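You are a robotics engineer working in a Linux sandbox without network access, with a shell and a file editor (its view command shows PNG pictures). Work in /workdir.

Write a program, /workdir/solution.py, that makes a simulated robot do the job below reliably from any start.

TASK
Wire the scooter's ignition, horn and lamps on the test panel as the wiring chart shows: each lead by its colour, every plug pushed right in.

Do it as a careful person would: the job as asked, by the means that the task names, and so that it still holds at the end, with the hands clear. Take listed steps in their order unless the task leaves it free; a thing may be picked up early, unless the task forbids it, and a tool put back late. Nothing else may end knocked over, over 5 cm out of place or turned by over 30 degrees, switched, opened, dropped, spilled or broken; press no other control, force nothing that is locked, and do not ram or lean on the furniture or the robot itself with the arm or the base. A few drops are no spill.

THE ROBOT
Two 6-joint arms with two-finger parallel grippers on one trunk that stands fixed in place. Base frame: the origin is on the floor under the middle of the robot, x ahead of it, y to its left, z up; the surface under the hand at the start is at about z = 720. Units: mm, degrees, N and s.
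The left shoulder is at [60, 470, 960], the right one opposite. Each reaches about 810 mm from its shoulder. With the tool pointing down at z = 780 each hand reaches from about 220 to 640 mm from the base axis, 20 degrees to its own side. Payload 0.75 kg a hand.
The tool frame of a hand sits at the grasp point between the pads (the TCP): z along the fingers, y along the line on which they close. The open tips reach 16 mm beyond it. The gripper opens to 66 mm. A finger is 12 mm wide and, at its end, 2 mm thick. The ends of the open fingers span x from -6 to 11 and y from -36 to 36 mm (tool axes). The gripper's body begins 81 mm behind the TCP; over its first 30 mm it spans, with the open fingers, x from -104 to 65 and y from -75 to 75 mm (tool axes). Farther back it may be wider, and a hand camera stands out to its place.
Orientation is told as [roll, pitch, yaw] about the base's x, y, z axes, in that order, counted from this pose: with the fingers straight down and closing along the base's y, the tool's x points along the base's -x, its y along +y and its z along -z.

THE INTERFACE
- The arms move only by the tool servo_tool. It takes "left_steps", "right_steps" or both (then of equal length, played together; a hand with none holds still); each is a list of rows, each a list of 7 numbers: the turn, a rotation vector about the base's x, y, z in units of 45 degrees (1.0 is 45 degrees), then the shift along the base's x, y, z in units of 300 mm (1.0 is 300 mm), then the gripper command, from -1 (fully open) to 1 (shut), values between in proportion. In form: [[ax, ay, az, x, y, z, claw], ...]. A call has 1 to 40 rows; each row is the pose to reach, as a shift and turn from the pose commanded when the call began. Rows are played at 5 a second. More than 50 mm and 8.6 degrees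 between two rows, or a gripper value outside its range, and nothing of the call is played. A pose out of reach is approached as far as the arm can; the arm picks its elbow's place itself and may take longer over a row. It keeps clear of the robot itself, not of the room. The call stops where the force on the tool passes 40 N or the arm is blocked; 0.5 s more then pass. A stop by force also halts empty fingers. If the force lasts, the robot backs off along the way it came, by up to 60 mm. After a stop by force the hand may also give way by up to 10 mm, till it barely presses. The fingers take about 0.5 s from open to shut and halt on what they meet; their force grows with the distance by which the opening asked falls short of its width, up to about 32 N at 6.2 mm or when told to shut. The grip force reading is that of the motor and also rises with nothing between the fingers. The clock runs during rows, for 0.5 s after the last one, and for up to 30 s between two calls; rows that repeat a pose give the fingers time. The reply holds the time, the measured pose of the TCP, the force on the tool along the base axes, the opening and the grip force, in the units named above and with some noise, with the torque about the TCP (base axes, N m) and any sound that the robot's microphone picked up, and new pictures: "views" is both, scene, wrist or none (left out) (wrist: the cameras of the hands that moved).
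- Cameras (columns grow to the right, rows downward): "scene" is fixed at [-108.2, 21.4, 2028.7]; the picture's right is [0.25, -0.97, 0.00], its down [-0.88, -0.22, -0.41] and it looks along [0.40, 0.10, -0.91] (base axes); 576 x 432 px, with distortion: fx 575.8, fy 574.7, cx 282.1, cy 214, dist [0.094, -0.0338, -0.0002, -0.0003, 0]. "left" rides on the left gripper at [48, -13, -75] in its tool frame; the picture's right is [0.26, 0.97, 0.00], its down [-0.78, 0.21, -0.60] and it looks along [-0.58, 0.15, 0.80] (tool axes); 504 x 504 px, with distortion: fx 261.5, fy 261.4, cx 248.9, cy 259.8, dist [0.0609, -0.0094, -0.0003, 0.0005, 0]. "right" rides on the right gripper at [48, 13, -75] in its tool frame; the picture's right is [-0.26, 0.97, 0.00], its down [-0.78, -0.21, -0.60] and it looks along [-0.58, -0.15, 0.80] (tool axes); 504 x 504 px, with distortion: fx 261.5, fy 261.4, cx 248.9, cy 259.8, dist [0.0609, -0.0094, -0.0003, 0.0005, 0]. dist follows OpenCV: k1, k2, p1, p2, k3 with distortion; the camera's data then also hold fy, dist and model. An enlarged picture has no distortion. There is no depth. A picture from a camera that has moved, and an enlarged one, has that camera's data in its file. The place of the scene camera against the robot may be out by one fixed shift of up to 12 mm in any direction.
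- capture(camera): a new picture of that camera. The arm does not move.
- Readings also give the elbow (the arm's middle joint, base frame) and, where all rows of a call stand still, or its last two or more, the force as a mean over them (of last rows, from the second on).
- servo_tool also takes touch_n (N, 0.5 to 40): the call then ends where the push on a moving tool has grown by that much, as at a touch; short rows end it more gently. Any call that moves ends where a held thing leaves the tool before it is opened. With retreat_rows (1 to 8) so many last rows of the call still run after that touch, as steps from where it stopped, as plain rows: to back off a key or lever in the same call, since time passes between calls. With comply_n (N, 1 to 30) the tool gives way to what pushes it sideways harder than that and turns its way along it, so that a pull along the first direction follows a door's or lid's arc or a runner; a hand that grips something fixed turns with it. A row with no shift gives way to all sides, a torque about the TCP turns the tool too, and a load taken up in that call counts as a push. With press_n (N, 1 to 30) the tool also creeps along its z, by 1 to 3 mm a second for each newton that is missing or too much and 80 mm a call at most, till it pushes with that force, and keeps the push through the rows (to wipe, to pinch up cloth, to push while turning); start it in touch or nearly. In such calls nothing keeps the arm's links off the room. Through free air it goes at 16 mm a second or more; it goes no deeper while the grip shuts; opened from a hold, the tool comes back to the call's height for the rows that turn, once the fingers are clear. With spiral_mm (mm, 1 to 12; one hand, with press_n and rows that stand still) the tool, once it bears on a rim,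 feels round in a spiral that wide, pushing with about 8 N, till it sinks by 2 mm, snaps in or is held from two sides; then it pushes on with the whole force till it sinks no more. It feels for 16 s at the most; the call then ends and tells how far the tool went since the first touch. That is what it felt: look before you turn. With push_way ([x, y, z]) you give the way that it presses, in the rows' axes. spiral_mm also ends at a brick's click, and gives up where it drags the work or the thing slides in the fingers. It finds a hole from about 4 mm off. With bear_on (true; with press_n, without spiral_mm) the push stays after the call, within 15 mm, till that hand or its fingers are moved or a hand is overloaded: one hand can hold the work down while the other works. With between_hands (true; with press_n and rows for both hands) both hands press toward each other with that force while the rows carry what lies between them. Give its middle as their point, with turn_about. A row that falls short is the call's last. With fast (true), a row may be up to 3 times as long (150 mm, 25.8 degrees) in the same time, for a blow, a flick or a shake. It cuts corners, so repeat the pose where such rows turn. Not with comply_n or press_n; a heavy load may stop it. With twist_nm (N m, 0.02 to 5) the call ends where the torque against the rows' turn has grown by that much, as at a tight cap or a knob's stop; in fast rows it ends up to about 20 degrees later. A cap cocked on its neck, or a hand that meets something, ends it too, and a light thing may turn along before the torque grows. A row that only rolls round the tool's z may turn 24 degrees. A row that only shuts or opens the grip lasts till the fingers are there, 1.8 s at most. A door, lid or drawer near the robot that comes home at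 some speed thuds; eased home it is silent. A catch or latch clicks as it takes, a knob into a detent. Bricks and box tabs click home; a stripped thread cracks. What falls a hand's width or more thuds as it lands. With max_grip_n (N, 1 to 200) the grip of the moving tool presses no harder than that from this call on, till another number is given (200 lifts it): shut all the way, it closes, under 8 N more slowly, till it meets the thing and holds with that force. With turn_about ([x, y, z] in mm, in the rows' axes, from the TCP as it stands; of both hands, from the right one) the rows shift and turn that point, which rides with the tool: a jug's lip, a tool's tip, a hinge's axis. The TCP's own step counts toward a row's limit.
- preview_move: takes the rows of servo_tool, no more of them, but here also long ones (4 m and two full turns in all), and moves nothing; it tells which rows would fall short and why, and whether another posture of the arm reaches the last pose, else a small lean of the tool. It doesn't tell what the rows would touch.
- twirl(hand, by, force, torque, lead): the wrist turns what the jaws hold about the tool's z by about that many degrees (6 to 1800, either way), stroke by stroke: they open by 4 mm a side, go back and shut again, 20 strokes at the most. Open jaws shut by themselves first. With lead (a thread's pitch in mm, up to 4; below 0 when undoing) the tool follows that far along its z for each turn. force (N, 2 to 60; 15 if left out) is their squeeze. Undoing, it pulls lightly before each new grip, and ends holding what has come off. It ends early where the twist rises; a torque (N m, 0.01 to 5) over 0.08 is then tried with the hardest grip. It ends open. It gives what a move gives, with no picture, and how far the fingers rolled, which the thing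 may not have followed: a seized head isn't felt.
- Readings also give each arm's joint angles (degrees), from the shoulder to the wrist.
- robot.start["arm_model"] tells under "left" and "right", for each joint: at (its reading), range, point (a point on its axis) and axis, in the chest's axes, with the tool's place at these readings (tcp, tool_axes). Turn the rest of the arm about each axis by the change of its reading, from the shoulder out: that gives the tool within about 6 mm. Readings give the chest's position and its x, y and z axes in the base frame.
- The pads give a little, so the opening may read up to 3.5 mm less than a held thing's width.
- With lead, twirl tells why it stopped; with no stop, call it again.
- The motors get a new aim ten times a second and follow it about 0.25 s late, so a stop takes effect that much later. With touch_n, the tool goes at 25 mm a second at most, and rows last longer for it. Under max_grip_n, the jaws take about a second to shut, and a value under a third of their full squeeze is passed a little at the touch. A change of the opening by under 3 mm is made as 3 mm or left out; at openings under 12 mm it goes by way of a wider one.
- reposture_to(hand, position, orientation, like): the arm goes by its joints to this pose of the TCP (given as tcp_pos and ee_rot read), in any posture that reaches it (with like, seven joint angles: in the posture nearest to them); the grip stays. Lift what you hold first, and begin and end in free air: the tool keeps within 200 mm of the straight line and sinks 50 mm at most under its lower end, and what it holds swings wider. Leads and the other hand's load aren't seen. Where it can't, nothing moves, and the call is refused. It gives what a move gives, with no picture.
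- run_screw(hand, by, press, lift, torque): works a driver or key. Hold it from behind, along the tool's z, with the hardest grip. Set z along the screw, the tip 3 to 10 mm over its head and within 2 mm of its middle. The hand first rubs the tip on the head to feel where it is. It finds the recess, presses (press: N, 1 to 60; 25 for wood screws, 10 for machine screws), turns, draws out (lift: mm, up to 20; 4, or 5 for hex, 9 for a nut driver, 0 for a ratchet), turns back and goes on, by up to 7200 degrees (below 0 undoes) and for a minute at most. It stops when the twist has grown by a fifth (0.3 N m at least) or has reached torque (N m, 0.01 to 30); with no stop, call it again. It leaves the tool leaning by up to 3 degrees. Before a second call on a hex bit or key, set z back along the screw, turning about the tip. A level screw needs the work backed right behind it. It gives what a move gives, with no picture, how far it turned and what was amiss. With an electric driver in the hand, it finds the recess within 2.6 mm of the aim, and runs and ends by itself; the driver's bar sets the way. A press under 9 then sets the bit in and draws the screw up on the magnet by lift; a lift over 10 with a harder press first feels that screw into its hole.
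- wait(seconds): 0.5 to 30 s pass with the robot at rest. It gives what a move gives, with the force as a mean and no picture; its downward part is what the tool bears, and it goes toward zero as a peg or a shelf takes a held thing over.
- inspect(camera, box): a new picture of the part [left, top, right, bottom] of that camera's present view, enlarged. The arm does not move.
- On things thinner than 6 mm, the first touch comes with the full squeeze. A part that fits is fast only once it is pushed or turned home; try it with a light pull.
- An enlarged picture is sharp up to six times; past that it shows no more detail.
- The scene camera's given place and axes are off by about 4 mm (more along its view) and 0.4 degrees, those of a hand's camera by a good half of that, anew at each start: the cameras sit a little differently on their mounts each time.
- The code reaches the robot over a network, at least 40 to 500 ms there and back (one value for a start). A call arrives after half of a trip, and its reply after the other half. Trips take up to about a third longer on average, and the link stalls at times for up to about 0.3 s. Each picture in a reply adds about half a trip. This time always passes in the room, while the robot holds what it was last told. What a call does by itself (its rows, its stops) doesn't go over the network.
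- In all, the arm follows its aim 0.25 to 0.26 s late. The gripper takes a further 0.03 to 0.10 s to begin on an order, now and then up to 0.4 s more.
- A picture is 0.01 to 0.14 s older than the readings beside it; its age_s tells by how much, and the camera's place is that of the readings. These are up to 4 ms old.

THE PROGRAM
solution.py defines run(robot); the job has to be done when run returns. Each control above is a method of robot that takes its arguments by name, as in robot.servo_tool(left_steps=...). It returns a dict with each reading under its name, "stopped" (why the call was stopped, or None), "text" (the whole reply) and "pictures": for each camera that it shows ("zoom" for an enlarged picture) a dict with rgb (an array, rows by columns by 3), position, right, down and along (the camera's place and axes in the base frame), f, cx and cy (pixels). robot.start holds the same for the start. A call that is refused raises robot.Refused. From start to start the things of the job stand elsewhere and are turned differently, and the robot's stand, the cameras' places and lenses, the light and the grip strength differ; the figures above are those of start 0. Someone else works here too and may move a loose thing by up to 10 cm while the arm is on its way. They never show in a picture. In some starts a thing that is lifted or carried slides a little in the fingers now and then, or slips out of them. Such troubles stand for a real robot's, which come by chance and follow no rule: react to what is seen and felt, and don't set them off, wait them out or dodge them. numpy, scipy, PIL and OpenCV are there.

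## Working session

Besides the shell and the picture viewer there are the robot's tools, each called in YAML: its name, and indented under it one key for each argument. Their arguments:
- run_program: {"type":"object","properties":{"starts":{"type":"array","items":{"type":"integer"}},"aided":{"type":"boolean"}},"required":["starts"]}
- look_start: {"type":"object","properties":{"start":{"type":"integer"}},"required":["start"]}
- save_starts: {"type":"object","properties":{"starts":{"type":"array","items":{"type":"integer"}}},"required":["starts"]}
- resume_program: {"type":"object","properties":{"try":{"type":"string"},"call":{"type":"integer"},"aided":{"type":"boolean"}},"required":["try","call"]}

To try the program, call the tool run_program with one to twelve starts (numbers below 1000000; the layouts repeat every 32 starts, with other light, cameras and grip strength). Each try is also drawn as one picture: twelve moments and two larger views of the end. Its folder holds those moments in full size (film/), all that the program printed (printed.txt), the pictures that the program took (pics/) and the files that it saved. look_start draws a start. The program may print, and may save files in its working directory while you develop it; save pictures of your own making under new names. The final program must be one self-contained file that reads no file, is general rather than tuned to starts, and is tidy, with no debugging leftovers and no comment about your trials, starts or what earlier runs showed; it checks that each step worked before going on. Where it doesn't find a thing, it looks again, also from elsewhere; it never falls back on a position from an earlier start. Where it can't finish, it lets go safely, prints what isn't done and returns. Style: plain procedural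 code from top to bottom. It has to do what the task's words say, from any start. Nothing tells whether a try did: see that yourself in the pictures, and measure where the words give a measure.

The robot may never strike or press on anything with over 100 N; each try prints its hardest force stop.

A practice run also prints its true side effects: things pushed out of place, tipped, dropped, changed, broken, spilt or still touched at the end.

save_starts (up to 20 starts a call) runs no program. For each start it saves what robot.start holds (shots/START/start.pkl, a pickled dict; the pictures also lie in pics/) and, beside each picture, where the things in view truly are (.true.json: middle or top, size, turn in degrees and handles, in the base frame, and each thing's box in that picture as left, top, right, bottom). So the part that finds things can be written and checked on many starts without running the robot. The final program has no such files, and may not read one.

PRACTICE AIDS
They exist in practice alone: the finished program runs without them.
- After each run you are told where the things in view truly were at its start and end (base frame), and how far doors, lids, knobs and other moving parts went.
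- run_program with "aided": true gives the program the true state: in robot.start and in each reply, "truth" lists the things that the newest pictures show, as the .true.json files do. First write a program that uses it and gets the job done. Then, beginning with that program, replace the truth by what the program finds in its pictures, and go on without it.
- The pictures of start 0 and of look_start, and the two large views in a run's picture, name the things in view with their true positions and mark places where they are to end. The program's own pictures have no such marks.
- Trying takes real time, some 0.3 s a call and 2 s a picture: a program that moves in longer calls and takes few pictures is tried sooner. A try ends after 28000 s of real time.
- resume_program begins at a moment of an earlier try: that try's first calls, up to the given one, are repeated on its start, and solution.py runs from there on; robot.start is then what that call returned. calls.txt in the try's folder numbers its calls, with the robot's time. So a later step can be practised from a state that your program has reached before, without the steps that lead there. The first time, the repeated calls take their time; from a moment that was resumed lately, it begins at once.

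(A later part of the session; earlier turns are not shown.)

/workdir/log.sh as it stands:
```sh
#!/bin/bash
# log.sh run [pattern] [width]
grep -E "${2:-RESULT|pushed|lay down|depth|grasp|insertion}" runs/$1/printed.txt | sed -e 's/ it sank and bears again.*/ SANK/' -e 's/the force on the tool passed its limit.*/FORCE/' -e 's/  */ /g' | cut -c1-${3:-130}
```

run_program:
  starts: [163,165,166,167,169,172,173,175,177,178,180,128]

```text
start 163: the program ran to its end; ended at 1331 s after 693 calls; force stops 0; side effects: none; picture: runs/044_start163/film.png
truly, at the start (base frame, mm): red lead middle [483.0, 416.0, 735.0]; red plug middle [459.0, 332.0, 739.0], turned 0.0 degrees; red plug middle [507.0, 332.0, 739.0], turned 0.0 degrees; yellow lead middle [394.0, 416.0, 735.0]; yellow plug middle [369.0, 333.0, 739.0], turned 0.0 degrees; yellow plug middle [417.0, 332.0, 739.0], turned 0.0 degrees; white lead middle [303.0, 417.0, 735.0]; white plug middle [279.0, 333.0, 739.0], turned 0.0 degrees; green lead middle [479.0, -253.0, 735.0]; green plug middle [455.0, -169.0, 739.0], turned 0.0 degrees; green plug middle [503.0, -169.0, 739.0], turned 0.0 degrees; blue lead middle [389.0, -252.0, 735.0]; blue plug middle [365.0, -168.0, 739.0], turned 0.0 degrees; blue plug middle [413.0, -169.0, 739.0], turned 0.0 degrees; purple lead middle [298.0, -252.0, 735.0]; purple plug middle [275.0, -168.0, 739.0], turned 0.0 degrees
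truly, at the end (base frame, mm): red lead middle [438.0, 204.0, 832.0]; red plug middle [397.0, 243.0, 779.0], turned -160.0 degrees; red plug middle [396.0, 143.0, 779.0], turned -124.0 degrees; yellow lead middle [377.0, 241.0, 816.0]; yellow plug middle [329.0, 196.0, 779.0], turned -149.0 degrees; yellow plug middle [397.0, 203.0, 779.0], turned -160.0 degrees; white lead middle [387.0, 155.0, 804.0]; white plug middle [328.0, 157.0, 779.0], turned 86.0 degrees; white plug middle [396.0, 103.0, 779.0], turned -150.0 degrees; green lead middle [366.0, 54.0, 790.0]; green plug middle [396.0, 31.0, 779.0], turned 29.0 degrees; green plug middle [328.0, 117.0, 779.0], turned -135.0 degrees; blue lead middle [391.0, 19.0, 825.0]; blue plug middle [328.0, 77.0, 780.0], turned -118.0 degrees; blue plug middle [395.0, -59.0, 778.0], turned 17.0 degrees; purple lead middle [356.0, 19.0, 796.0]

start 165: the program ran to its end; ended at 1354 s after 770 calls; force stops 0; side effects: none; picture: runs/044_start165/film.png
truly, at the start (base frame, mm): red lead middle [471.0, 467.0, 735.0]; red plug middle [448.0, 383.0, 739.0], turned 1.0 degrees; red plug middle [496.0, 384.0, 739.0], turned 1.0 degrees; yellow lead middle [382.0, 466.0, 735.0]; yellow plug middle [358.0, 382.0, 739.0], turned 1.0 degrees; yellow plug middle [406.0, 383.0, 739.0], turned 1.0 degrees; white lead middle [291.0, 465.0, 735.0]; white plug middle [268.0, 381.0, 739.0], turned 1.0 degrees; white plug middle [316.0, 382.0, 739.0], turned 1.0 degrees; green lead middle [478.0, -201.0, 735.0]; green plug middle [453.0, -118.0, 739.0], turned 1.0 degrees; green plug middle [501.0, -117.0, 739.0], turned 1.0 degrees; blue lead middle [388.0, -202.0, 735.0]; blue plug middle [363.0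, -119.0, 739.0], turned 1.0 degrees; blue plug middle [411.0, -118.0, 739.0], turned 1.0 degrees; purple lead middle [297.0, -203.0, 735.0]
truly, at the end (base frame, mm): red lead middle [432.0, 253.0, 823.0]; red plug middle [387.0, 294.0, 779.0], turned -153.0 degrees; red plug middle [389.0, 194.0, 779.0], turned -120.0 degrees; yellow lead middle [373.0, 288.0, 810.0]; yellow plug middle [320.0, 246.0, 779.0], turned -134.0 degrees; yellow plug middle [388.0, 254.0, 779.0], turned -157.0 degrees; white lead middle [370.0, 202.0, 797.0]; white plug middle [320.0, 206.0, 779.0], turned 86.0 degrees; white plug middle [389.0, 154.0, 779.0], turned -152.0 degrees; green lead middle [361.0, 107.0, 788.0]; green plug middle [390.0, 82.0, 779.0], turned 34.0 degrees; green plug middle [321.0, 166.0, 778.0], turned -108.0 degrees; blue lead middle [383.0, 69.0, 832.0]; blue plug middle [321.0, 126.0, 779.0], turned -105.0 degrees; blue plug middle [391.0, -8.0, 779.0], turned 29.0 degrees; purple lead middle [352.0, 63.0, 795.0]

start 166: the program ran to its end; ended at 1258 s after 712 calls; force stops 0; side effects: none; picture: runs/044_start166/film.png
truly, at the start (base frame, mm): red lead middle [530.0, 518.0, 735.0]; red plug middle [507.0, 434.0, 739.0], turned 1.0 degrees; red plug middle [555.0, 434.0, 739.0], turned 1.0 degrees; yellow lead middle [440.0, 517.0, 735.0]; yellow plug middle [417.0, 433.0, 739.0], turned 1.0 degrees; yellow plug middle [465.0, 433.0, 739.0], turned 1.0 degrees; white lead middle [349.0, 516.0, 735.0]; white plug middle [327.0, 432.0, 739.0], turned 1.0 degrees; white plug middle [375.0, 432.0, 739.0], turned 1.0 degrees; green lead middle [537.0, -150.0, 735.0]; green plug middle [512.0, -67.0, 739.0], turned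 1.0 degrees; green plug middle [560.0, -66.0, 739.0], turned 1.0 degrees; blue lead middle [447.0, -151.0, 735.0]; blue plug middle [422.0, -68.0, 739.0], turned 1.0 degrees; blue plug middle [470.0, -68.0, 739.0], turned 1.0 degrees; purple lead middle [356.0, -152.0, 735.0]
truly, at the end (base frame, mm): red lead middle [487.0, 309.0, 807.0]; red plug middle [446.0, 345.0, 779.0], turned -149.0 degrees; red plug middle [447.0, 245.0, 779.0], turned -120.0 degrees; yellow lead middle [429.0, 339.0, 832.0]; yellow plug middle [379.0, 297.0, 779.0], turned -163.0 degrees; yellow plug middle [447.0, 305.0, 779.0], turned -153.0 degrees; white lead middle [442.0, 254.0, 796.0]; white plug middle [379.0, 257.0, 779.0], turned 83.0 degrees; white plug middle [448.0, 205.0, 779.0], turned -153.0 degrees; green lead middle [418.0, 155.0, 783.0]; green plug middle [449.0, 133.0, 779.0], turned 44.0 degrees; green plug middle [380.0, 217.0, 778.0], turned -132.0 degrees; blue lead middle [447.0, 113.0, 795.0]; blue plug middle [380.0, 177.0, 779.0], turned 165.0 degrees; blue plug middle [450.0, 43.0, 779.0], turned 28.0 degrees; purple lead middle [424.0, 108.0, 834.0]

start 167: the program ran to its end; ended at 1220 s after 635 calls; force stops 0; side effects: none; picture: runs/044_start167/film.png
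truly, at the start (base frame, mm): red lead middle [520.0, 468.0, 735.0]; red plug middle [496.0, 385.0, 739.0], turned 0.0 degrees; red plug middle [544.0, 385.0, 739.0], turned 0.0 degrees; yellow lead middle [430.0, 468.0, 735.0]; yellow plug middle [406.0, 385.0, 739.0], turned 0.0 degrees; yellow plug middle [454.0, 385.0, 739.0], turned 0.0 degrees; white lead middle [339.0, 468.0, 735.0]; white plug middle [316.0, 385.0, 739.0], turned 0.0 degrees; white plug middle [364.0, 385.0, 739.0], turned 0.0 degrees; green lead middle [519.0, -200.0, 735.0]; green plug middle [494.0, -116.0, 739.0], turned 0.0 degrees; green plug middle [542.0, -116.0, 739.0], turned 0.0 degrees; blue lead middle [429.0, -200.0, 735.0]; blue plug middle [404.0, -116.0, 739.0], turned 0.0 degrees; blue plug middle [452.0, -116.0, 739.0], turned 0.0 degrees; purple lead middle [338.0, -200.0, 735.0]
truly, at the end (base frame, mm): red lead middle [473.0, 259.0, 827.0]; red plug middle [432.0, 296.0, 779.0], turned -162.0 degrees; red plug middle [432.0, 196.0, 779.0], turned -119.0 degrees; yellow lead middle [409.0, 279.0, 851.0]; yellow plug middle [364.0, 249.0, 779.0], turned -158.0 degrees; yellow plug middle [432.0, 256.0, 779.0], turned -160.0 degrees; white lead middle [432.0, 211.0, 825.0]; white plug middle [364.0, 209.0, 778.0], turned 163.0 degrees; white plug middle [432.0, 156.0, 779.0], turned -157.0 degrees; green lead middle [404.0, 108.0, 788.0]; green plug middle [432.0, 84.0, 779.0], turned 27.0 degrees; green plug middle [364.0, 169.0, 779.0], turned -126.0 degrees; blue lead middle [428.0, 72.0, 827.0]; blue plug middle [364.0, 129.0, 779.0], turned -135.0 degrees; blue plug middle [432.0, -6.0, 779.0], turned 24.0 degrees; purple lead middle [408.0, 55.0, 814.0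]

start 169: the program ran to its end; ended at 1791 s after 953 calls; force stops 0; side effects: none; picture: runs/044_start169/film.png
truly, at the start (base frame, mm): red lead middle [570.0, 427.0, 735.0]; red plug middle [547.0, 343.0, 739.0], turned 1.0 degrees; red plug middle [595.0, 343.0, 739.0], turned 1.0 degrees; yellow lead middle [480.0, 426.0, 735.0]; yellow plug middle [457.0, 342.0, 739.0], turned 1.0 degrees; yellow plug middle [505.0, 343.0, 739.0], turned 1.0 degrees; white lead middle [389.0, 425.0, 735.0]; white plug middle [367.0, 341.0, 739.0], turned 1.0 degrees; white plug middle [415.0, 342.0, 739.0], turned 1.0 degrees; green lead middle [576.0, -241.0, 735.0]; green plug middle [551.0, -158.0, 739.0], turned 1.0 degrees; green plug middle [599.0, -158.0, 739.0], turned 1.0 degrees; blue lead middle [486.0, -242.0, 735.0]; blue plug middle [461.0, -159.0, 739.0], turned 1.0 degrees; blue plug middle [509.0, -158.0, 739.0], turned 1.0 degrees; purple lead middle [395.0, -243.0, 735.0]
truly, at the end (base frame, mm): red lead middle [581.0, 205.0, 844.0]; red plug middle [550.0, 250.0, 787.0], turned -170.0 degrees; red plug middle [533.0, 152.0, 786.0], turned -130.0 degrees; yellow lead middle [506.0, 171.0, 843.0]; yellow plug middle [475.0, 216.0, 785.0], turned 176.0 degrees; yellow plug middle [543.0, 211.0, 787.0], turned -170.0 degrees; white lead middle [525.0, 164.0, 813.0]; white plug middle [468.0, 177.0, 784.0], turned 104.0 degrees; white plug middle [526.0, 113.0, 785.0], turned -165.0 degrees; green lead middle [505.0, 80.0, 790.0]; green plug middle [513.0, 42.0, 784.0], turned 10.0 degrees; green plug middle [461.0, 137.0, 784.0], turned -170.0 degrees; blue lead middle [509.0, 28.0, 798.0]; blue plug middle [454.0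, 98.0, 783.0], turned -169.0 degrees; blue plug middle [498.0, -47.0, 782.0], turned 9.0 degrees; purple lead middle [485.0, 18.0, 834.0]

start 172: the program ran to its end; ended at 1284 s after 742 calls; force stops 0; side effects: none; picture: runs/044_start172/film.png
truly, at the start (base frame, mm): red lead middle [480.0, 434.0, 735.0]; red plug middle [457.0, 351.0, 739.0], turned 0.0 degrees; red plug middle [505.0, 351.0, 739.0], turned 0.0 degrees; yellow lead middle [391.0, 434.0, 735.0]; yellow plug middle [367.0, 351.0, 739.0], turned 0.0 degrees; yellow plug middle [415.0, 350.0, 739.0], turned 0.0 degrees; white lead middle [300.0, 434.0, 735.0]; white plug middle [277.0, 351.0, 739.0], turned 0.0 degrees; white plug middle [325.0, 351.0, 739.0], turned 0.0 degrees; green lead middle [480.0, -234.0, 735.0]; green plug middle [455.0, -151.0, 739.0], turned 0.0 degrees; green plug middle [503.0, -151.0, 739.0], turned 0.0 degrees; blue lead middle [390.0, -234.0, 735.0]; blue plug middle [365.0, -151.0, 739.0], turned 0.0 degrees; blue plug middle [413.0, -151.0, 739.0], turned 0.0 degrees; purple lead middle [299.0, -234.0, 735.0]
truly, at the end (base frame, mm): red lead middle [434.0, 225.0, 831.0]; red plug middle [394.0, 262.0, 779.0], turned -163.0 degrees; red plug middle [394.0, 162.0, 779.0], turned -118.0 degrees; yellow lead middle [371.0, 243.0, 853.0]; yellow plug middle [326.0, 215.0, 779.0], turned -148.0 degrees; yellow plug middle [394.0, 222.0, 779.0], turned -160.0 degrees; white lead middle [393.0, 179.0, 828.0]; white plug middle [326.0, 175.0, 779.0], turned -153.0 degrees; white plug middle [394.0, 122.0, 779.0], turned -156.0 degrees; green lead middle [364.0, 74.0, 789.0]; green plug middle [394.0, 50.0, 779.0], turned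 37.0 degrees; green plug middle [326.0, 135.0, 779.0], turned -133.0 degrees; blue lead middle [391.0, 40.0, 824.0]; blue plug middle [326.0, 95.0, 779.0], turned -127.0 degrees; blue plug middle [394.0, -40.0, 779.0], turned 28.0 degrees; purple lead middle [363.0, 26.0, 790.0]

start 173: the program ran to its end; ended at 995 s after 632 calls; force stops 0; side effects: none; picture: runs/044_start173/film.png
truly, at the start (base frame, mm): red lead middle [626.0, 432.0, 735.0]; red plug middle [604.0, 348.0, 739.0], turned 1.0 degrees; red plug middle [652.0, 349.0, 739.0], turned 1.0 degrees; yellow lead middle [536.0, 431.0, 735.0]; yellow plug middle [514.0, 347.0, 739.0], turned 1.0 degrees; yellow plug middle [562.0, 348.0, 739.0], turned 1.0 degrees; white lead middle [446.0, 429.0, 735.0]; white plug middle [424.0, 345.0, 739.0], turned 1.0 degrees; white plug middle [472.0, 346.0, 739.0], turned 1.0 degrees; green lead middle [636.0, -236.0, 735.0]; green plug middle [610.0, -153.0, 739.0], turned 1.0 degrees; green plug middle [658.0, -152.0, 739.0], turned 1.0 degrees; blue lead middle [546.0, -237.0, 735.0]; blue plug middle [520.0, -154.0, 739.0], turned 1.0 degrees; blue plug middle [568.0, -153.0, 739.0], turned 1.0 degrees; purple lead middle [455.0, -239.0, 735.0]
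truly, at the end (base frame, mm): red lead middle [585.0, 217.0, 831.0]; red plug middle [542.0, 258.0, 779.0], turned -163.0 degrees; red plug middle [543.0, 158.0, 779.0], turned -132.0 degrees; yellow lead middle [520.0, 240.0, 851.0]; yellow plug middle [474.0, 210.0, 779.0], turned -179.0 degrees; yellow plug middle [542.0, 218.0, 779.0], turned -161.0 degrees; white lead middle [539.0, 167.0, 809.0]; white plug middle [475.0, 170.0, 779.0], turned 98.0 degrees; white plug middle [544.0, 118.0, 779.0], turned -163.0 degrees; green lead middle [511.0, 65.0, 794.0]; green plug middle [545.0, 46.0, 779.0], turned 28.0 degrees; green plug middle [475.0, 130.0, 779.0], turned -169.0 degrees; blue lead middle [543.0, 35.0, 816.0]; blue plug middle [476.0, 90.0, 779.0], turned 164.0 degrees; blue plug middle [546.0, -44.0, 779.0], turned 21.0 degrees; purple lead middle [519.0, 19.0, 836.0]

start 175: the program ran to its end; ended at 1545 s after 791 calls; force stops 0; side effects: none; picture: runs/044_start175/film.png
truly, at the start (base frame, mm): red lead middle [534.0, 442.0, 735.0]; red plug middle [508.0, 359.0, 739.0], turned -1.0 degrees; red plug middle [556.0, 358.0, 739.0], turned -1.0 degrees; yellow lead middle [444.0, 443.0, 735.0]; yellow plug middle [418.0, 360.0, 739.0], turned -1.0 degrees; yellow plug middle [466.0, 359.0, 739.0], turned -1.0 degrees; white lead middle [353.0, 445.0, 735.0]; white plug middle [328.0, 362.0, 739.0], turned -1.0 degrees; white plug middle [376.0, 361.0, 739.0], turned -1.0 degrees; green lead middle [522.0, -226.0, 735.0]; green plug middle [498.0, -142.0, 739.0], turned -1.0 degrees; green plug middle [546.0, -143.0, 739.0], turned -1.0 degrees; blue lead middle [432.0, -225.0, 735.0]; blue plug middle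 [408.0, -141.0, 739.0], turned -1.0 degrees; blue plug middle [456.0, -142.0, 739.0], turned -1.0 degrees; purple lead middle [341.0, -223.0, 735.0]
truly, at the end (base frame, mm): red lead middle [468.0, 231.0, 836.0]; red plug middle [422.0, 271.0, 786.0], turned -158.0 degrees; red plug middle [428.0, 171.0, 785.0], turned -115.0 degrees; yellow lead middle [396.0, 190.0, 857.0]; yellow plug middle [357.0, 220.0, 787.0], turned -152.0 degrees; yellow plug middle [424.0, 231.0, 786.0], turned -157.0 degrees; white lead middle [421.0, 180.0, 810.0]; white plug middle [359.0, 180.0, 786.0], turned 113.0 degrees; white plug middle [430.0, 131.0, 784.0], turned -145.0 degrees; green lead middle [405.0, 81.0, 793.0]; green plug middle [434.0, 59.0, 783.0], turned 34.0 degrees; green plug middle [362.0, 140.0, 786.0], turned -119.0 degrees; blue lead middle [433.0, 47.0, 825.0]; blue plug middle [364.0, 100.0, 785.0], turned -152.0 degrees; blue plug middle [440.0, -31.0, 782.0], turned 26.0 degrees; purple lead middle [413.0, 29.0, 818.0]

start 177: the program ran to its end; ended at 1479 s after 838 calls; force stops 0; side effects: none; picture: runs/044_start177/film.png
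truly, at the start (base frame, mm): red lead middle [575.0, 381.0, 735.0]; red plug middle [552.0, 298.0, 739.0], turned 0.0 degrees; red plug middle [600.0, 298.0, 739.0], turned 0.0 degrees; yellow lead middle [486.0, 381.0, 735.0]; yellow plug middle [462.0, 297.0, 739.0], turned 0.0 degrees; yellow plug middle [510.0, 297.0, 739.0], turned 0.0 degrees; white lead middle [395.0, 381.0, 735.0]; white plug middle [372.0, 297.0, 739.0], turned 0.0 degrees; white plug middle [420.0, 297.0, 739.0], turned 0.0 degrees; green lead middle [578.0, -287.0, 735.0]; green plug middle [553.0, -203.0, 739.0], turned 0.0 degrees; green plug middle [601.0, -203.0, 739.0], turned 0.0 degrees; blue lead middle [488.0, -287.0, 735.0]; blue plug middle [463.0, -204.0, 739.0], turned 0.0 degrees; blue plug middle [511.0, -204.0, 739.0], turned 0.0 degrees; purple lead middle [397.0, -288.0, 735.0]
truly, at the end (base frame, mm): red lead middle [524.0, 168.0, 845.0]; red plug middle [490.0, 209.0, 779.0], turned -167.0 degrees; red plug middle [490.0, 109.0, 779.0], turned -146.0 degrees; yellow lead middle [470.0, 206.0, 820.0]; yellow plug middle [422.0, 162.0, 779.0], turned -174.0 degrees; yellow plug middle [490.0, 169.0, 779.0], turned -156.0 degrees; white lead middle [470.0, 116.0, 792.0]; white plug middle [422.0, 122.0, 779.0], turned 97.0 degrees; white plug middle [490.0, 69.0, 779.0], turned -156.0 degrees; green lead middle [481.0, 38.0, 789.0]; green plug middle [490.0, -3.0, 779.0], turned 16.0 degrees; green plug middle [422.0, 82.0, 779.0], turned -165.0 degrees; blue lead middle [487.0, -15.0, 814.0]; blue plug middle [422.0, 42.0, 779.0], turned -177.0 degrees; blue plug middle [490.0, -93.0, 779.0], turned 12.0 degrees; purple lead middle [475.0, -25.0, 811.0]

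start 178: the program ran to its end; ended at 1058 s after 607 calls; force stops 0; side effects: none; picture: runs/044_start178/film.png
truly, at the start (base frame, mm): red lead middle [526.0, 476.0, 735.0]; red plug middle [503.0, 392.0, 739.0], turned 0.0 degrees; red plug middle [551.0, 392.0, 739.0], turned 0.0 degrees; yellow lead middle [437.0, 475.0, 735.0]; yellow plug middle [413.0, 392.0, 739.0], turned 0.0 degrees; yellow plug middle [461.0, 392.0, 739.0], turned 0.0 degrees; white lead middle [346.0, 475.0, 735.0]; white plug middle [323.0, 391.0, 739.0], turned 0.0 degrees; white plug middle [371.0, 392.0, 739.0], turned 0.0 degrees; green lead middle [529.0, -192.0, 735.0]; green plug middle [504.0, -109.0, 739.0], turned 0.0 degrees; green plug middle [552.0, -109.0, 739.0], turned 0.0 degrees; blue lead middle [439.0, -193.0, 735.0]; blue plug middle [414.0, -109.0, 739.0], turned 0.0 degrees; blue plug middle [462.0, -109.0, 739.0], turned 0.0 degrees; purple lead middle [348.0, -193.0, 735.0]
truly, at the end (base frame, mm): red lead middle [480.0, 265.0, 837.0]; red plug middle [441.0, 303.0, 779.0], turned -157.0 degrees; red plug middle [442.0, 203.0, 779.0], turned -121.0 degrees; yellow lead middle [420.0, 287.0, 851.0]; yellow plug middle [374.0, 256.0, 779.0], turned -146.0 degrees; yellow plug middle [442.0, 263.0, 779.0], turned -161.0 degrees; white lead middle [412.0, 191.0, 795.0]; white plug middle [374.0, 216.0, 779.0], turned 94.0 degrees; white plug middle [442.0, 163.0, 779.0], turned -146.0 degrees; green lead middle [414.0, 115.0, 788.0]; green plug middle [443.0, 91.0, 779.0], turned 30.0 degrees; green plug middle [374.0, 176.0, 779.0], turned -126.0 degrees; blue lead middle [441.0, 80.0, 812.0]; blue plug middle [374.0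, 136.0, 779.0], turned 175.0 degrees; blue plug middle [443.0, 1.0, 779.0], turned 24.0 degrees; purple lead middle [423.0, 77.0, 814.0]

start 180: the program ran to its end; ended at 956 s after 557 calls; force stops 0; side effects: none; picture: runs/044_start180/film.png
truly, at the start (base frame, mm): red lead middle [574.0, 440.0, 735.0]; red plug middle [550.0, 357.0, 739.0], turned 0.0 degrees; red plug middle [598.0, 357.0, 739.0], turned 0.0 degrees; yellow lead middle [485.0, 441.0, 735.0]; yellow plug middle [460.0, 357.0, 739.0], turned 0.0 degrees; yellow plug middle [508.0, 357.0, 739.0], turned 0.0 degrees; white lead middle [394.0, 441.0, 735.0]; white plug middle [370.0, 357.0, 739.0], turned 0.0 degrees; white plug middle [418.0, 357.0, 739.0], turned 0.0 degrees; green lead middle [572.0, -228.0, 735.0]; green plug middle [548.0, -144.0, 739.0], turned 0.0 degrees; green plug middle [596.0, -144.0, 739.0], turned 0.0 degrees; blue lead middle [482.0, -228.0, 735.0]; blue plug middle [458.0, -144.0, 739.0], turned 0.0 degrees; blue plug middle [506.0, -144.0, 739.0], turned 0.0 degrees; purple lead middle [391.0, -227.0, 735.0]
truly, at the end (base frame, mm): red lead middle [529.0, 229.0, 832.0]; red plug middle [488.0, 269.0, 779.0], turned -158.0 degrees; red plug middle [488.0, 169.0, 779.0], turned -121.0 degrees; yellow lead middle [468.0, 251.0, 850.0]; yellow plug middle [420.0, 222.0, 779.0], turned -180.0 degrees; yellow plug middle [488.0, 229.0, 779.0], turned -162.0 degrees; white lead middle [482.0, 172.0, 806.0]; white plug middle [420.0, 182.0, 779.0], turned 61.0 degrees; white plug middle [488.0, 129.0, 779.0], turned -153.0 degrees; green lead middle [457.0, 78.0, 792.0]; green plug middle [488.0, 57.0, 779.0], turned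 32.0 degrees; green plug middle [420.0, 142.0, 779.0], turned -156.0 degrees; blue lead middle [485.0, 45.0, 818.0]; blue plug middle [420.0, 102.0, 779.0], turned -166.0 degrees; blue plug middle [487.0, -33.0, 779.0], turned 19.0 degrees; purple lead middle [462.0, 31.0, 835.0]

start 128: the program ran to its end; ended at 1331 s after 737 calls; force stops 0; side effects: none; picture: runs/044_start128/film.png
truly, at the start (base frame, mm): red lead middle [487.0, 461.0, 735.0]; red plug middle [462.0, 378.0, 739.0], turned -1.0 degrees; red plug middle [510.0, 377.0, 739.0], turned -1.0 degrees; yellow lead middle [397.0, 463.0, 735.0]; yellow plug middle [372.0, 379.0, 739.0], turned -1.0 degrees; yellow plug middle [420.0, 379.0, 739.0], turned -1.0 degrees; white lead middle [307.0, 464.0, 735.0]; white plug middle [282.0, 381.0, 739.0], turned -1.0 degrees; white plug middle [330.0, 380.0, 739.0], turned -1.0 degrees; green lead middle [476.0, -207.0, 735.0]; green plug middle [452.0, -123.0, 739.0], turned -1.0 degrees; green plug middle [500.0, -124.0, 739.0], turned -1.0 degrees; blue lead middle [386.0, -206.0, 735.0]; blue plug middle [362.0, -122.0, 739.0], turned -1.0 degrees; blue plug middle [410.0, -122.0, 739.0], turned -1.0 degrees; purple lead middle [295.0, -204.0, 735.0]
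truly, at the end (base frame, mm): red lead middle [436.0, 248.0, 835.0]; red plug middle [398.0, 291.0, 779.0], turned -155.0 degrees; red plug middle [396.0, 191.0, 779.0], turned -118.0 degrees; yellow lead middle [376.0, 277.0, 813.0]; yellow plug middle [329.0, 244.0, 779.0], turned -144.0 degrees; yellow plug middle [397.0, 251.0, 779.0], turned -161.0 degrees; white lead middle [375.0, 196.0, 793.0]; white plug middle [328.0, 205.0, 779.0], turned 83.0 degrees; white plug middle [395.0, 151.0, 779.0], turned -149.0 degrees; green lead middle [364.0, 103.0, 782.0]; green plug middle [394.0, 79.0, 779.0], turned 27.0 degrees; green plug middle [328.0, 165.0, 779.0], turned -114.0 degrees; blue lead middle [392.0, 65.0, 792.0]; blue plug middle [327.0, 125.0, 779.0], turned -130.0 degrees; blue plug middle [393.0, -11.0, 779.0], turned 22.0 degrees; purple lead middle [366.0, 54.0, 802.0]
```

```bash
cd /workdir && for r in runs/044_*; do echo "== $r"; ./log.sh $(basename $r) "False None|True False|True True True|LOST|STOP \[|rest|SHORT|tow|panel p|START|Not done|unseen|FLIP" 150; done
```

```text
== runs/044_start128
RESULT red MAGNETO IGN True True False
RESULT red COIL IGN True True False
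RESULT yellow MAGNETO LIGHT True True False
RESULT yellow SWITCH IN True True False
RESULT white COIL STOP True True False
RESULT white SWITCH STOP True True False
RESULT green HORN HORN True True False
RESULT green SWITCH HORN True True False
RESULT blue HEADLAMP HEAD True True False
RESULT blue SWITCH HEAD True True False
RESULT purple SWITCH TAIL True True False
RESULT purple TAIL LAMP TAIL True True False
 942.7 l unseen (SWITCH IN) (HEADLAMP HEAD, COIL IGN, MAGNETO IGN, MAGNETO LIGHT) | -31 147 197 q -24 2 108 -16 69 82 g 66.0
1141.9 l unseen (SWITCH HORN) (TAIL LAMP TAIL, SWITCH TAIL, MAGNETO IGN, SWITCH HEAD) | -31 147 194 q -24 2 108 -16 69 82 g 66.0
1261.6 l unseen (SWITCH HORN) (TAIL LAMP TAIL, COIL STOP, SWITCH TAIL, MAGNETO LIGHT, SWITCH HEAD) | -29 147 191 q -24 2 108 -16 68 82 g 66.0
Not done: the blue plug in SWITCH HEAD may not be right in.
== runs/044_start163
RESULT red MAGNETO IGN True True False
RESULT red COIL IGN True True False
RESULT yellow MAGNETO LIGHT True True False
RESULT yellow SWITCH IN True True False
RESULT white COIL STOP True True False
RESULT white SWITCH STOP True True False
RESULT green HORN HORN True True False
RESULT green SWITCH HORN True True False
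RESULT blue HEADLAMP HEAD True True False
RESULT blue SWITCH HEAD True True False
RESULT purple SWITCH TAIL True True False
RESULT purple TAIL LAMP TAIL True True False
1041.5 l unseen (SWITCH IN, TAIL LAMP TAIL) (HEADLAMP HEAD, MAGNETO LIGHT) | -29 146 184 q -33 8 102 -11 68 79 g 65.9
1190.7 l unseen (SWITCH IN, TAIL LAMP TAIL) (SWITCH HEAD) | -30 146 182 q -33 8 102 -11 68 80 g 65.9
1303.4 l unseen (SWITCH IN) (TAIL LAMP TAIL) | -29 147 181 q -32 9 102 -11 68 80 g 65.9
Not done: the blue plug in SWITCH HEAD may not be right in.
== runs/044_start165
RESULT red MAGNETO IGN True True False
RESULT red COIL IGN True True False
RESULT yellow MAGNETO LIGHT True True False
RESULT yellow SWITCH IN True True False
RESULT white COIL STOP True True False
RESULT white SWITCH STOP True True False
RESULT green HORN HORN True True True
RESULT green SWITCH HORN True True False
RESULT blue HEADLAMP HEAD True True False
RESULT blue SWITCH HEAD True True False
RESULT purple SWITCH TAIL True True False
RESULT purple TAIL LAMP TAIL True True False
1094.0 l unseen (SWITCH IN) (HORN HORN) | -30 144 198 q -28 -1 112 -9 64 78 g 66.0
1229.8 l unseen (SWITCH IN, SWITCH HORN) (SWITCH HEAD, MAGNETO LIGHT) | -30 146 192 q -28 -1 112 -9 64 78 g 65.8
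1336.0 l unseen (SWITCH IN, SWITCH HORN) (SWITCH HEAD, MAGNETO IGN) | -30 147 193 q -28 -1 113 -9 63 78 g 65.8
Not done: the blue plug in SWITCH HEAD may not be right in.
== runs/044_start166
RESULT red MAGNETO IGN True True False
RESULT red COIL IGN True True False
RESULT yellow MAGNETO LIGHT True True False
RESULT yellow SWITCH IN True True False
RESULT white COIL STOP True True False
RESULT white SWITCH STOP True True False
RESULT green HORN HORN True True False
RESULT green SWITCH HORN True True False
RESULT blue HEADLAMP HEAD True True False
RESULT blue SWITCH HEAD True True False
RESULT purple SWITCH TAIL True True False
RESULT purple TAIL LAMP TAIL True True False
 975.2 l unseen () (SWITCH IN) | -37 146 194 q -13 4 106 -19 68 78 g 65.6
1081.0 l unseen (SWITCH HORN) (TAIL LAMP TAIL, COIL IGN, SWITCH IN, SWITCH HEAD) | -38 145 191 q -13 3 107 -19 66 78 g 65.6
1213.0 l unseen (SWITCH HORN, SWITCH IN) (TAIL LAMP TAIL, COIL STOP, COIL IGN, SWITCH HEAD) | -37 145 194 q -13 3 107 -19 66 78 g 65.6
== runs/044_start167
RESULT red MAGNETO IGN True True False
RESULT red COIL IGN True True False
RESULT yellow MAGNETO LIGHT True True False
RESULT yellow SWITCH IN True True False
RESULT white COIL STOP True True False
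RESULT white SWITCH STOP True True False
RESULT green HORN HORN True True False
RESULT green SWITCH HORN True True False
RESULT blue HEADLAMP HEAD True True False
RESULT blue SWITCH HEAD True True False
RESULT purple SWITCH TAIL True True False
RESULT purple TAIL LAMP TAIL True True False
1209.6 l unseen (SWITCH IN) () | -32 146 196 q -23 5 104 -14 67 80 g 65.8
== runs/044_start169
RESULT red MAGNETO IGN True True False
RESULT red COIL IGN True True False
RESULT yellow MAGNETO LIGHT True True False
RESULT yellow SWITCH IN True True False
RESULT white COIL STOP True True False
RESULT white SWITCH STOP True True False
RESULT green HORN HORN True False True
RESULT green SWITCH HORN True True False
RESULT blue HEADLAMP HEAD True True False
RESULT blue SWITCH HEAD True True False
RESULT purple SWITCH TAIL True True False
RESULT purple TAIL LAMP TAIL True True False
1299.2 l unseen () (HORN HORN, SWITCH IN) | -33 147 196 q -22 18 85 -21 76 75 g 65.8
1456.6 l SHORT [-58.3 -71.3 189.0] | -12 -9 154 q -42 39 57 -3 76 -1 g 66.0
1458.0 l SHORT [-58.3 -71.3 189.0] | 9 18 150 q -39 41 55 -2 78 -4 g 66.0
1460.2 l SHORT [-58.3 -71.3 189.0] | -81 -106 190 q -53 39 51 -5 74 4 g 65.6
1513.2 l unseen (MAGNETO IGN, COIL IGN, MAGNETO LIGHT, COIL STOP, SWITCH STOP, SWITCH HORN, HEADLAMP HEAD, SWITCH HEAD, SWITCH TAIL, TAIL LAMP TAIL, S
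1567.0 l LOST | 22 -44 41 q -27 71 31 -54 84 101 g 32.1
1572.9 l SHORT [-113.1 52.8 144.0] | -100 60 157 q -44 23 84 -2 75 3 g 66.0
1574.4 l panel p213 0 [-0.1 -0.0 0.0 484.1 90.7 767.7] | -114 52 145 q -45 22 87 -5 72 1 g 66.0
1578.6 l panel p214 23 [-0.1 -0.0 -10.7 519.2 88.4 767.7] | -138 -93 135 q -54 42 55 -5 85 1 g 66.0
RESULT green HORN HORN True True False
1707.2 l unseen (SWITCH HORN, SWITCH IN) (TAIL LAMP TAIL, MAGNETO IGN, SWITCH HEAD) | -33 148 190 q -19 29 68 -19 82 84 g 65.8
== runs/044_start172
RESULT red MAGNETO IGN True True False
RESULT red COIL IGN True True False
RESULT yellow MAGNETO LIGHT True True False
RESULT yellow SWITCH IN True True False
RESULT white COIL STOP True True False
RESULT white SWITCH STOP True True False
RESULT green HORN HORN True True False
RESULT green SWITCH HORN True True False
RESULT blue HEADLAMP HEAD True True False
RESULT blue SWITCH HEAD True True False
RESULT purple SWITCH TAIL True True False
RESULT purple TAIL LAMP TAIL True True False
1022.8 l unseen (SWITCH IN) (HORN HORN) | -28 144 200 q -29 4 105 -15 69 79 g 66.0
1188.2 l unseen (SWITCH IN) (HORN HORN) | -28 145 198 q -29 4 105 -14 69 78 g 66.0
1274.6 l unseen (SWITCH IN) () | -26 148 196 q -28 4 105 -15 68 79 g 66.0
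== runs/044_start173
RESULT red MAGNETO IGN True True False
RESULT red COIL IGN True True False
RESULT yellow MAGNETO LIGHT True True False
RESULT yellow SWITCH IN True True False
RESULT white COIL STOP True True False
RESULT white SWITCH STOP True True False
RESULT green HORN HORN True True False
RESULT green SWITCH HORN True True False
RESULT blue HEADLAMP HEAD True True False
RESULT blue SWITCH HEAD True True False
RESULT purple SWITCH TAIL True True False
RESULT purple TAIL LAMP TAIL True True False
 987.6 l unseen (SWITCH IN) () | -35 146 187 q -23 29 70 -11 81 69 g 65.6
== runs/044_start175
RESULT red MAGNETO IGN True True False
RESULT red COIL IGN True True False
RESULT yellow MAGNETO LIGHT True True False
RESULT yellow SWITCH IN True True False
RESULT white COIL STOP True True False
RESULT white SWITCH STOP True True False
RESULT green HORN HORN True True False
RESULT green SWITCH HORN True True False
RESULT blue HEADLAMP HEAD True True False
RESULT blue SWITCH HEAD True True False
RESULT purple SWITCH TAIL True True False
RESULT purple TAIL LAMP TAIL True True False
1194.1 l unseen () (SWITCH IN) | -28 144 200 q -25 9 98 -16 68 77 g 65.7
1213.2 l SHORT [-57.1 -70.4 189.0] | -22 -17 156 q -47 29 75 1 67 -2 g 65.9
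1215.2 l SHORT [-57.1 -70.4 189.0] | -44 -81 201 q -53 29 67 1 66 -1 g 65.9
1220.0 l SHORT [-60.5 26.7 189.0] | -87 14 123 q -49 20 96 -2 56 2 g 65.7
1292.8 l unseen (SWITCH HORN) (SWITCH HEAD, MAGNETO IGN) | -27 149 190 q -26 7 102 -15 67 73 g 65.7
1475.3 l unseen (SWITCH HORN) (SWITCH HEAD, SWITCH IN) | -29 146 189 q -27 7 101 -15 67 72 g 65.9
== runs/044_start177
RESULT red MAGNETO IGN True True False
RESULT red COIL IGN True True False
RESULT yellow MAGNETO LIGHT True True False
RESULT yellow SWITCH IN True True False
RESULT white COIL STOP True True False
RESULT white SWITCH STOP True True False
RESULT green HORN HORN True False True
RESULT green SWITCH HORN True True False
RESULT blue HEADLAMP HEAD True True False
RESULT blue SWITCH HEAD True True False
RESULT purple SWITCH TAIL True True False
RESULT purple TAIL LAMP TAIL True True False
1202.6 l unseen (SWITCH IN, TAIL LAMP TAIL) (HORN HORN, HEADLAMP HEAD) | -30 148 180 q -30 26 76 -12 78 80 g 65.7
1320.6 l unseen (SWITCH IN) (HEADLAMP HEAD, TAIL LAMP TAIL) | -30 146 187 q -29 27 72 -12 82 79 g 65.7
1459.9 l unseen (SWITCH IN, TAIL LAMP TAIL) (MAGNETO LIGHT) | -29 148 180 q -29 27 75 -11 78 80 g 65.7
== runs/044_start178
RESULT red MAGNETO IGN True True False
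RESULT red COIL IGN True True False
RESULT yellow MAGNETO LIGHT True True False
RESULT yellow SWITCH IN True True False
RESULT white COIL STOP True True False
RESULT white SWITCH STOP True True False
RESULT green HORN HORN True True False
RESULT green SWITCH HORN True True False
RESULT blue HEADLAMP HEAD True True False
RESULT blue SWITCH HEAD True True False
RESULT purple SWITCH TAIL True True False
RESULT purple TAIL LAMP TAIL True True False
 968.4 l unseen (SWITCH IN) (HEADLAMP HEAD) | -33 146 195 q -19 7 102 -19 70 79 g 65.5
1049.5 l unseen (SWITCH IN, TAIL LAMP TAIL) () | -35 146 198 q -19 7 101 -19 71 79 g 65.5
== runs/044_start180
RESULT red MAGNETO IGN True True False
RESULT red COIL IGN True True False
RESULT yellow MAGNETO LIGHT True True False
RESULT yellow SWITCH IN True True False
RESULT white COIL STOP True True False
RESULT white SWITCH STOP True True False
RESULT green HORN HORN True True False
RESULT green SWITCH HORN True True False
RESULT blue HEADLAMP HEAD True True False
RESULT blue SWITCH HEAD True True False
RESULT purple SWITCH TAIL True True False
RESULT purple TAIL LAMP TAIL True True False
 947.0 l unseen (SWITCH IN) () | -35 147 185 q -21 18 87 -18 74 76 g 65.8
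```

View /workdir/runs/044_start169/film.png

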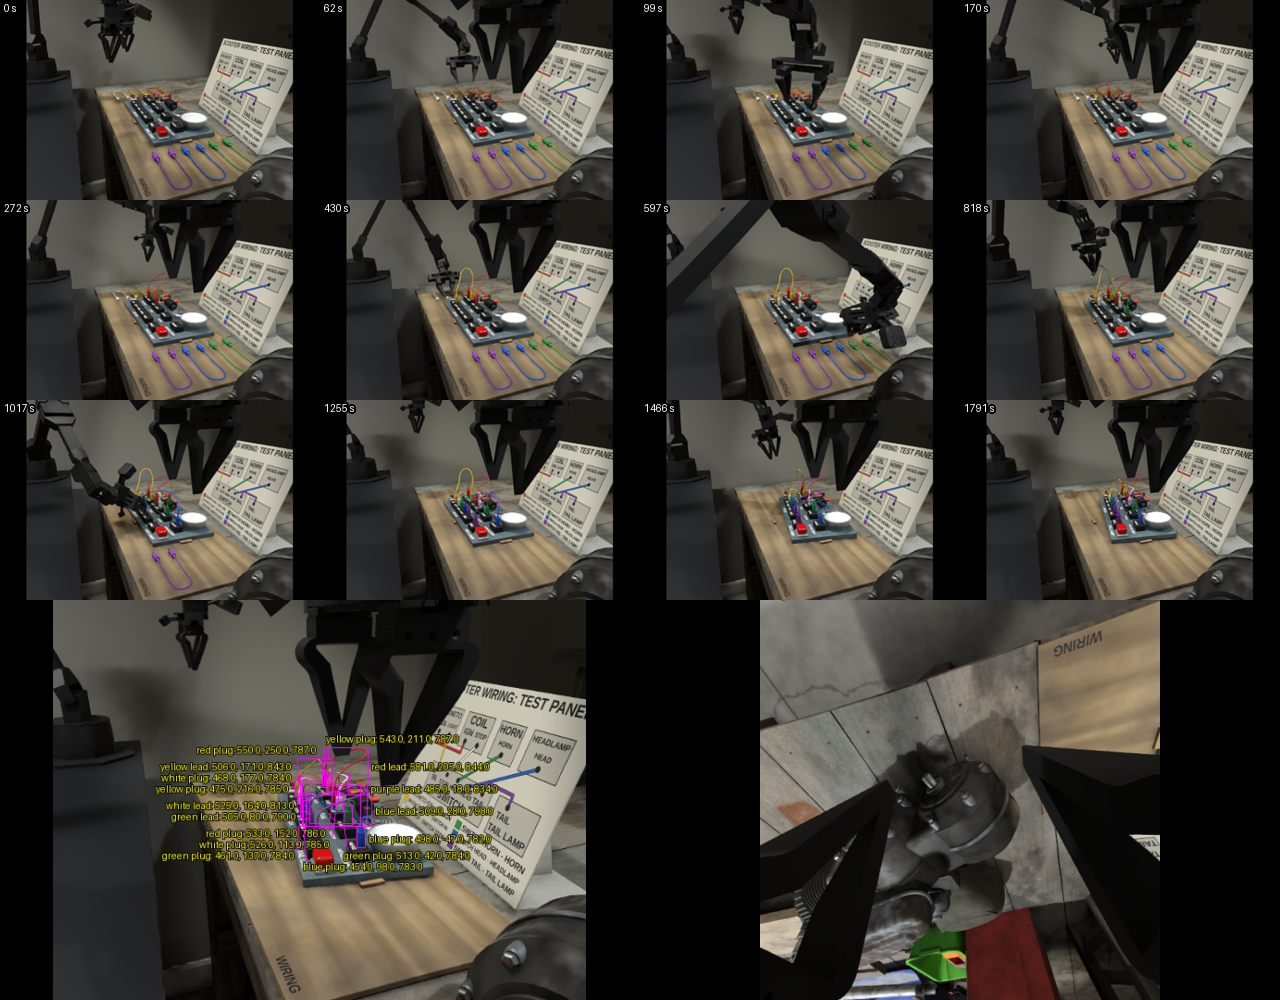

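```bash
cd /workdir && awk '$1>1195' runs/044_start169/printed.txt | grep -vE "^RESULT|^dumped" | sed 's/  */ /g' | cut -c1-175 | awk '$1<1475' | head -120
```

```text
1201.6 r pushed B 3 [0.3 -0.4 -5.1] 8 4 [0.5 -0.4 -7.9] 9 9 [0.3 -0.4 -9.7] 15 13 [0.2 -0.6 -10.8] 13 17 [-0.1 -0.0 -11.9] 16 20 [-0.3 -0.2 -12.7] 20 22 [-0.4 -0.3 -14.4] 18 |
1202.7 r held p167 0.73 2.69 True [1.3 0.0 12.4] 49.27 | -77 -117 24 q 64 43 96 -87 34 116 g 12.3
1207.0 r plug p168 purple 0.70 0.87 [-68.2 -114.8 15.0] [0.03 -0.02 -1.00] | -85 -119 42 q 65 40 97 -85 35 114 g 26.4
1207.0 r short 2.14 | -85 -119 42 q 65 40 97 -85 35 114 g 26.4
1221.3 r pushed B 12 [2.5 -1.0 28.5] 13 17 [0.8 -0.7 26.7] 16 * 25 [0.7 -1.0 25.6] 25 * | -71 -117 42 q 64 41 95 -86 35 115 g 6.2
1225.6 r plug p169 purple 0.74 0.87 [-67.3 -115.1 12.6] [0.01 0.00 -1.00] | -78 -116 64 q 65 38 97 -83 36 113 g 26.2
1225.6 r short -0.12 | -78 -116 64 q 65 38 97 -83 36 113 g 26.2
1225.6 r withdraw 32.00 | -78 -116 64 q 65 38 97 -83 36 113 g 26.2
1228.1 l scene p170 | -172 343 274 q -5 -19 113 -6 88 -8 g 65.8
1233.7 r check p171 -100 0 27 | -61 -127 184 q 50 34 62 0 68 -2 g 66.0
1233.7 r plug p172 blue 0.82 0.51 [-0.3 -140.1 17.1] [-0.08 -0.02 -1.00] | -60 -127 184 q 50 34 62 0 68 -2 g 66.0
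1233.7 r checked HEADLAMP HEAD None | -60 -127 184 q 50 34 62 0 68 -2 g 66.0
1233.7 r plug p173 purple 0.85 0.71 [-67.2 -45.1 13.5] [0.01 0.00 -1.00] | -60 -127 185 q 50 34 62 0 68 -2 g 66.0
1233.7 r checked SWITCH TAIL 0.73 | -60 -127 185 q 50 34 62 0 68 -2 g 66.0
1233.7 r plug p174 purple 0.73 0.38 [-68.6 -116.5 6.5] [-0.15 -0.20 -0.97] | -60 -127 185 q 50 34 62 0 68 -2 g 66.0
1233.7 r checked TAIL LAMP TAIL None | -60 -127 185 q 50 34 62 0 68 -2 g 66.0
1245.6 r check p175 0 0 22 | -79 -66 174 q 56 32 71 -1 46 -2 g 66.0
1245.6 r plug p176 red 0.99 0.74 [0.8 61.9 13.3] [-0.01 -0.01 -1.00] | -79 -66 174 q 56 32 71 -1 46 -2 g 66.0
1245.6 r checked COIL IGN 0.64 | -79 -66 174 q 56 32 71 -1 46 -2 g 66.0
1245.6 r plug p177 white 0.63 0.62 [-0.4 20.9 14.5] [0.01 0.01 -1.00] | -79 -66 174 q 56 32 71 -1 46 -2 g 66.0
1245.6 r checked COIL STOP 0.20 | -79 -66 174 q 56 32 71 -1 46 -2 g 66.0
1245.6 r plug p178 green 0.94 0.81 [-67.1 35.3 12.4] [0.00 -0.00 -1.00] | -79 -66 175 q 56 32 71 -1 46 -2 g 66.0
1245.6 r checked SWITCH HORN 0.23 | -79 -66 175 q 56 32 71 -1 46 -2 g 66.0
1245.6 r plug p179 blue 0.91 0.85 [-67.3 -5.3 13.7] [0.00 0.00 -1.00] | -79 -66 175 q 56 32 71 -1 46 -2 g 66.0
1245.6 r checked SWITCH HEAD 0.55 | -79 -66 175 q 56 32 71 -1 46 -2 g 66.0
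1257.9 l check p180 110 0 29 | -68 135 179 q -32 9 102 -5 57 2 g 65.8
1257.9 l plug p181 red 0.67 0.70 [0.8 162.2 13.7] [0.00 0.00 -1.00] | -68 135 179 q -32 9 102 -5 57 2 g 65.8
1257.9 l checked MAGNETO IGN 0.81 | -68 135 179 q -32 9 102 -5 57 2 g 65.8
1257.9 l plug p182 yellow 0.66 0.82 [-0.2 122.6 15.6] [0.01 0.00 -1.00] | -67 135 180 q -32 9 102 -5 57 2 g 65.8
1257.9 l checked MAGNETO LIGHT 0.84 | -67 135 180 q -32 9 102 -5 57 2 g 65.8
1257.9 l plug p183 yellow 0.64 0.26 [-58.0 107.4 -21.5] [-0.78 0.28 -0.56] | -67 135 180 q -32 9 102 -5 57 2 g 65.8
1257.9 l checked SWITCH IN None | -67 135 180 q -32 9 102 -5 57 2 g 65.8
1257.9 l plug p184 white 0.51 0.22 [-71.0 79.0 31.8] [0.11 -0.85 -0.52] | -67 135 180 q -32 9 101 -5 57 2 g 65.8
1257.9 l checked SWITCH STOP None | -67 135 180 q -32 9 101 -5 57 2 g 65.8
1276.0 r check p185 -100 60 15 | -11 -178 161 q 33 41 58 29 76 -85 g 66.0
1276.0 r plug p186 blue 0.81 0.87 [0.7 -140.0 12.5] [0.00 0.00 -1.00] | -11 -178 161 q 33 41 58 30 76 -85 g 66.0
1276.0 r checked HEADLAMP HEAD 0.00 | -11 -178 161 q 33 41 58 30 76 -85 g 66.0
1276.0 r plug p187 purple 0.67 0.94 [-67.7 -114.6 11.9] [0.02 0.00 -1.00] | -11 -178 161 q 33 41 58 30 76 -85 g 66.0
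1276.0 r checked TAIL LAMP TAIL 0.20 | -11 -178 161 q 33 41 58 30 76 -85 g 66.0
1288.0 l check p188 110 60 14 | -69 96 180 q -43 18 87 11 73 -74 g 65.8
1288.0 l plug p189 yellow 0.75 0.59 [-67.1 115.3 16.9] [-0.08 -0.09 -0.99] | -69 96 180 q -43 18 87 11 73 -74 g 65.8
1288.0 l checked SWITCH IN 4.85 | -69 96 180 q -43 18 87 11 73 -74 g 65.8
1288.0 l plug p190 white 0.69 0.23 [-68.9 74.6 30.0] [-0.88 -0.22 -0.43] | -69 96 180 q -43 18 87 11 73 -74 g 65.8
1288.0 l checked SWITCH STOP None | -69 96 180 q -43 18 87 11 73 -74 g 65.8
1299.2 l check p191 110 -60 27 | -33 147 196 q -22 18 85 -21 76 75 g 65.8
1299.2 l plug p192 white 0.38 0.90 [-66.6 74.8 12.5] [0.00 -0.00 -1.00] | -33 147 196 q -22 18 85 -21 76 75 g 65.8
1299.2 l checked SWITCH STOP 0.14 | -33 147 196 q -22 18 85 -21 76 75 g 65.8
1299.2 l unseen () (HORN HORN, SWITCH IN) | -33 147 196 q -22 18 85 -21 76 75 g 65.8
1310.0 l plug p193 green 0.39 0.44 [-25.6 -49.4 27.1] [0.42 -0.06 -0.91] | -20 -46 39 q -56 43 88 71 37 -107 g 25.7
1310.0 l short None | -20 -46 39 q -56 43 88 71 37 -107 g 25.7
1337.8 l pushed B 12 [1.3 0.4 31.0] 12 17 [0.2 0.6 29.6] 17 22 [0.6 0.7 29.5] 25 25 [0.8 0.7 29.5] 28 27 [0.9 0.7 29.4] 29 28 [1.2 0.7 29.4] 32 28 [1.1 0.7 29.3] 31 | -3 -49 4
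1341.8 l plug p194 green 0.34 0.52 [1.6 -49.5 12.5] [-0.06 0.00 -1.00] | -12 -48 67 q -55 40 89 77 36 -113 g 26.0
1341.8 l short 0.31 | -12 -48 67 q -55 40 89 77 36 -113 g 26.0
1362.6 l pushed B 12 [-0.4 -0.0 25.7] 12 17 [-0.6 -0.1 25.7] 16 22 [-0.5 -0.0 25.6] 19 25 [-0.4 -0.0 25.4] 25 | -5 -48 42 q -54 44 88 79 34 -114 g 6.8
1366.7 l plug p195 green 0.31 0.46 [1.0 -49.4 12.3] [-0.07 0.00 -1.00] | -14 -48 64 q -55 40 90 77 34 -113 g 26.0
1366.7 l short None | -14 -48 64 q -55 40 90 77 34 -113 g 26.0
1393.9 l pushed B 12 [0.2 0.7 26.8] 8 17 [-0.8 0.8 27.1] 15 22 [-0.7 0.8 26.9] 24 25 [-0.6 0.8 27.0] 24 27 [-0.5 0.9 26.8] 29 28 [-0.6 0.9 26.8] 28 28 [-0.5 0.8 26.8] 30 | -5 
1397.9 l plug p196 green 0.36 0.36 [20.5 -52.1 -0.1] [-0.72 0.09 -0.69] | -11 -45 65 q -55 40 91 80 35 -116 g 26.2
1397.9 l short None | -11 -45 65 q -55 40 91 80 35 -116 g 26.2
1425.5 l pushed B 12 [0.6 1.6 27.4] 12 17 [0.5 1.6 27.4] 16 22 [0.3 1.7 27.3] 23 25 [0.2 1.5 27.3] 25 27 [0.2 1.5 27.3] 28 28 [0.3 1.5 27.2] 30 28 [0.0 1.4 27.1] 29 | -4 -47 4
1429.6 l plug p197 green 0.24 0.40 [-19.7 -47.7 28.5] [-0.34 -0.01 -0.94] | -14 -45 62 q -55 41 92 84 36 -120 g 25.5
1429.6 l short None | -14 -45 62 q -55 41 92 84 36 -120 g 25.5
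1429.6 l withdraw 32.00 | -14 -45 62 q -55 41 92 84 36 -120 g 25.5
1448.3 l plug p198 yellow 0.71 0.82 [-67.0 115.4 12.6] [0.00 -0.02 -1.00] | -74 133 40 q -14 28 123 -93 46 140 g 25.5
1448.3 l short -0.06 | -74 133 40 q -14 28 123 -93 46 140 g 25.5
1448.3 l withdraw 32.00 | -74 133 40 q -14 28 123 -93 46 140 g 25.5
1456.6 l SHORT [-58.3 -71.3 189.0] | -12 -9 154 q -42 39 57 -3 76 -1 g 66.0
1458.0 l STOP [-6.9 22.1 -21.6] stopped in row 4 (left hand): the arm was blocked; the commanded pose is now the measured one | 9 18 150 q -39 41 55 -2 78 -4 g 66.0
1458.0 l SHORT [-58.3 -71.3 189.0] | 9 18 150 q -39 41 55 -2 78 -4 g 66.0
1460.2 l SHORT [-58.3 -71.3 189.0] | -81 -106 190 q -53 39 51 -5 74 4 g 65.6
1460.2 l check p199 -100 0 0 | -82 -106 190 q -53 39 51 -5 74 4 g 65.6
1463.4 l check p200 0 0 0 | -57 28 191 q -42 21 81 -5 64 1 g 65.6
1466.2 l check p201 110 0 0 | -67 132 194 q -33 7 101 -5 58 1 g 65.6
```

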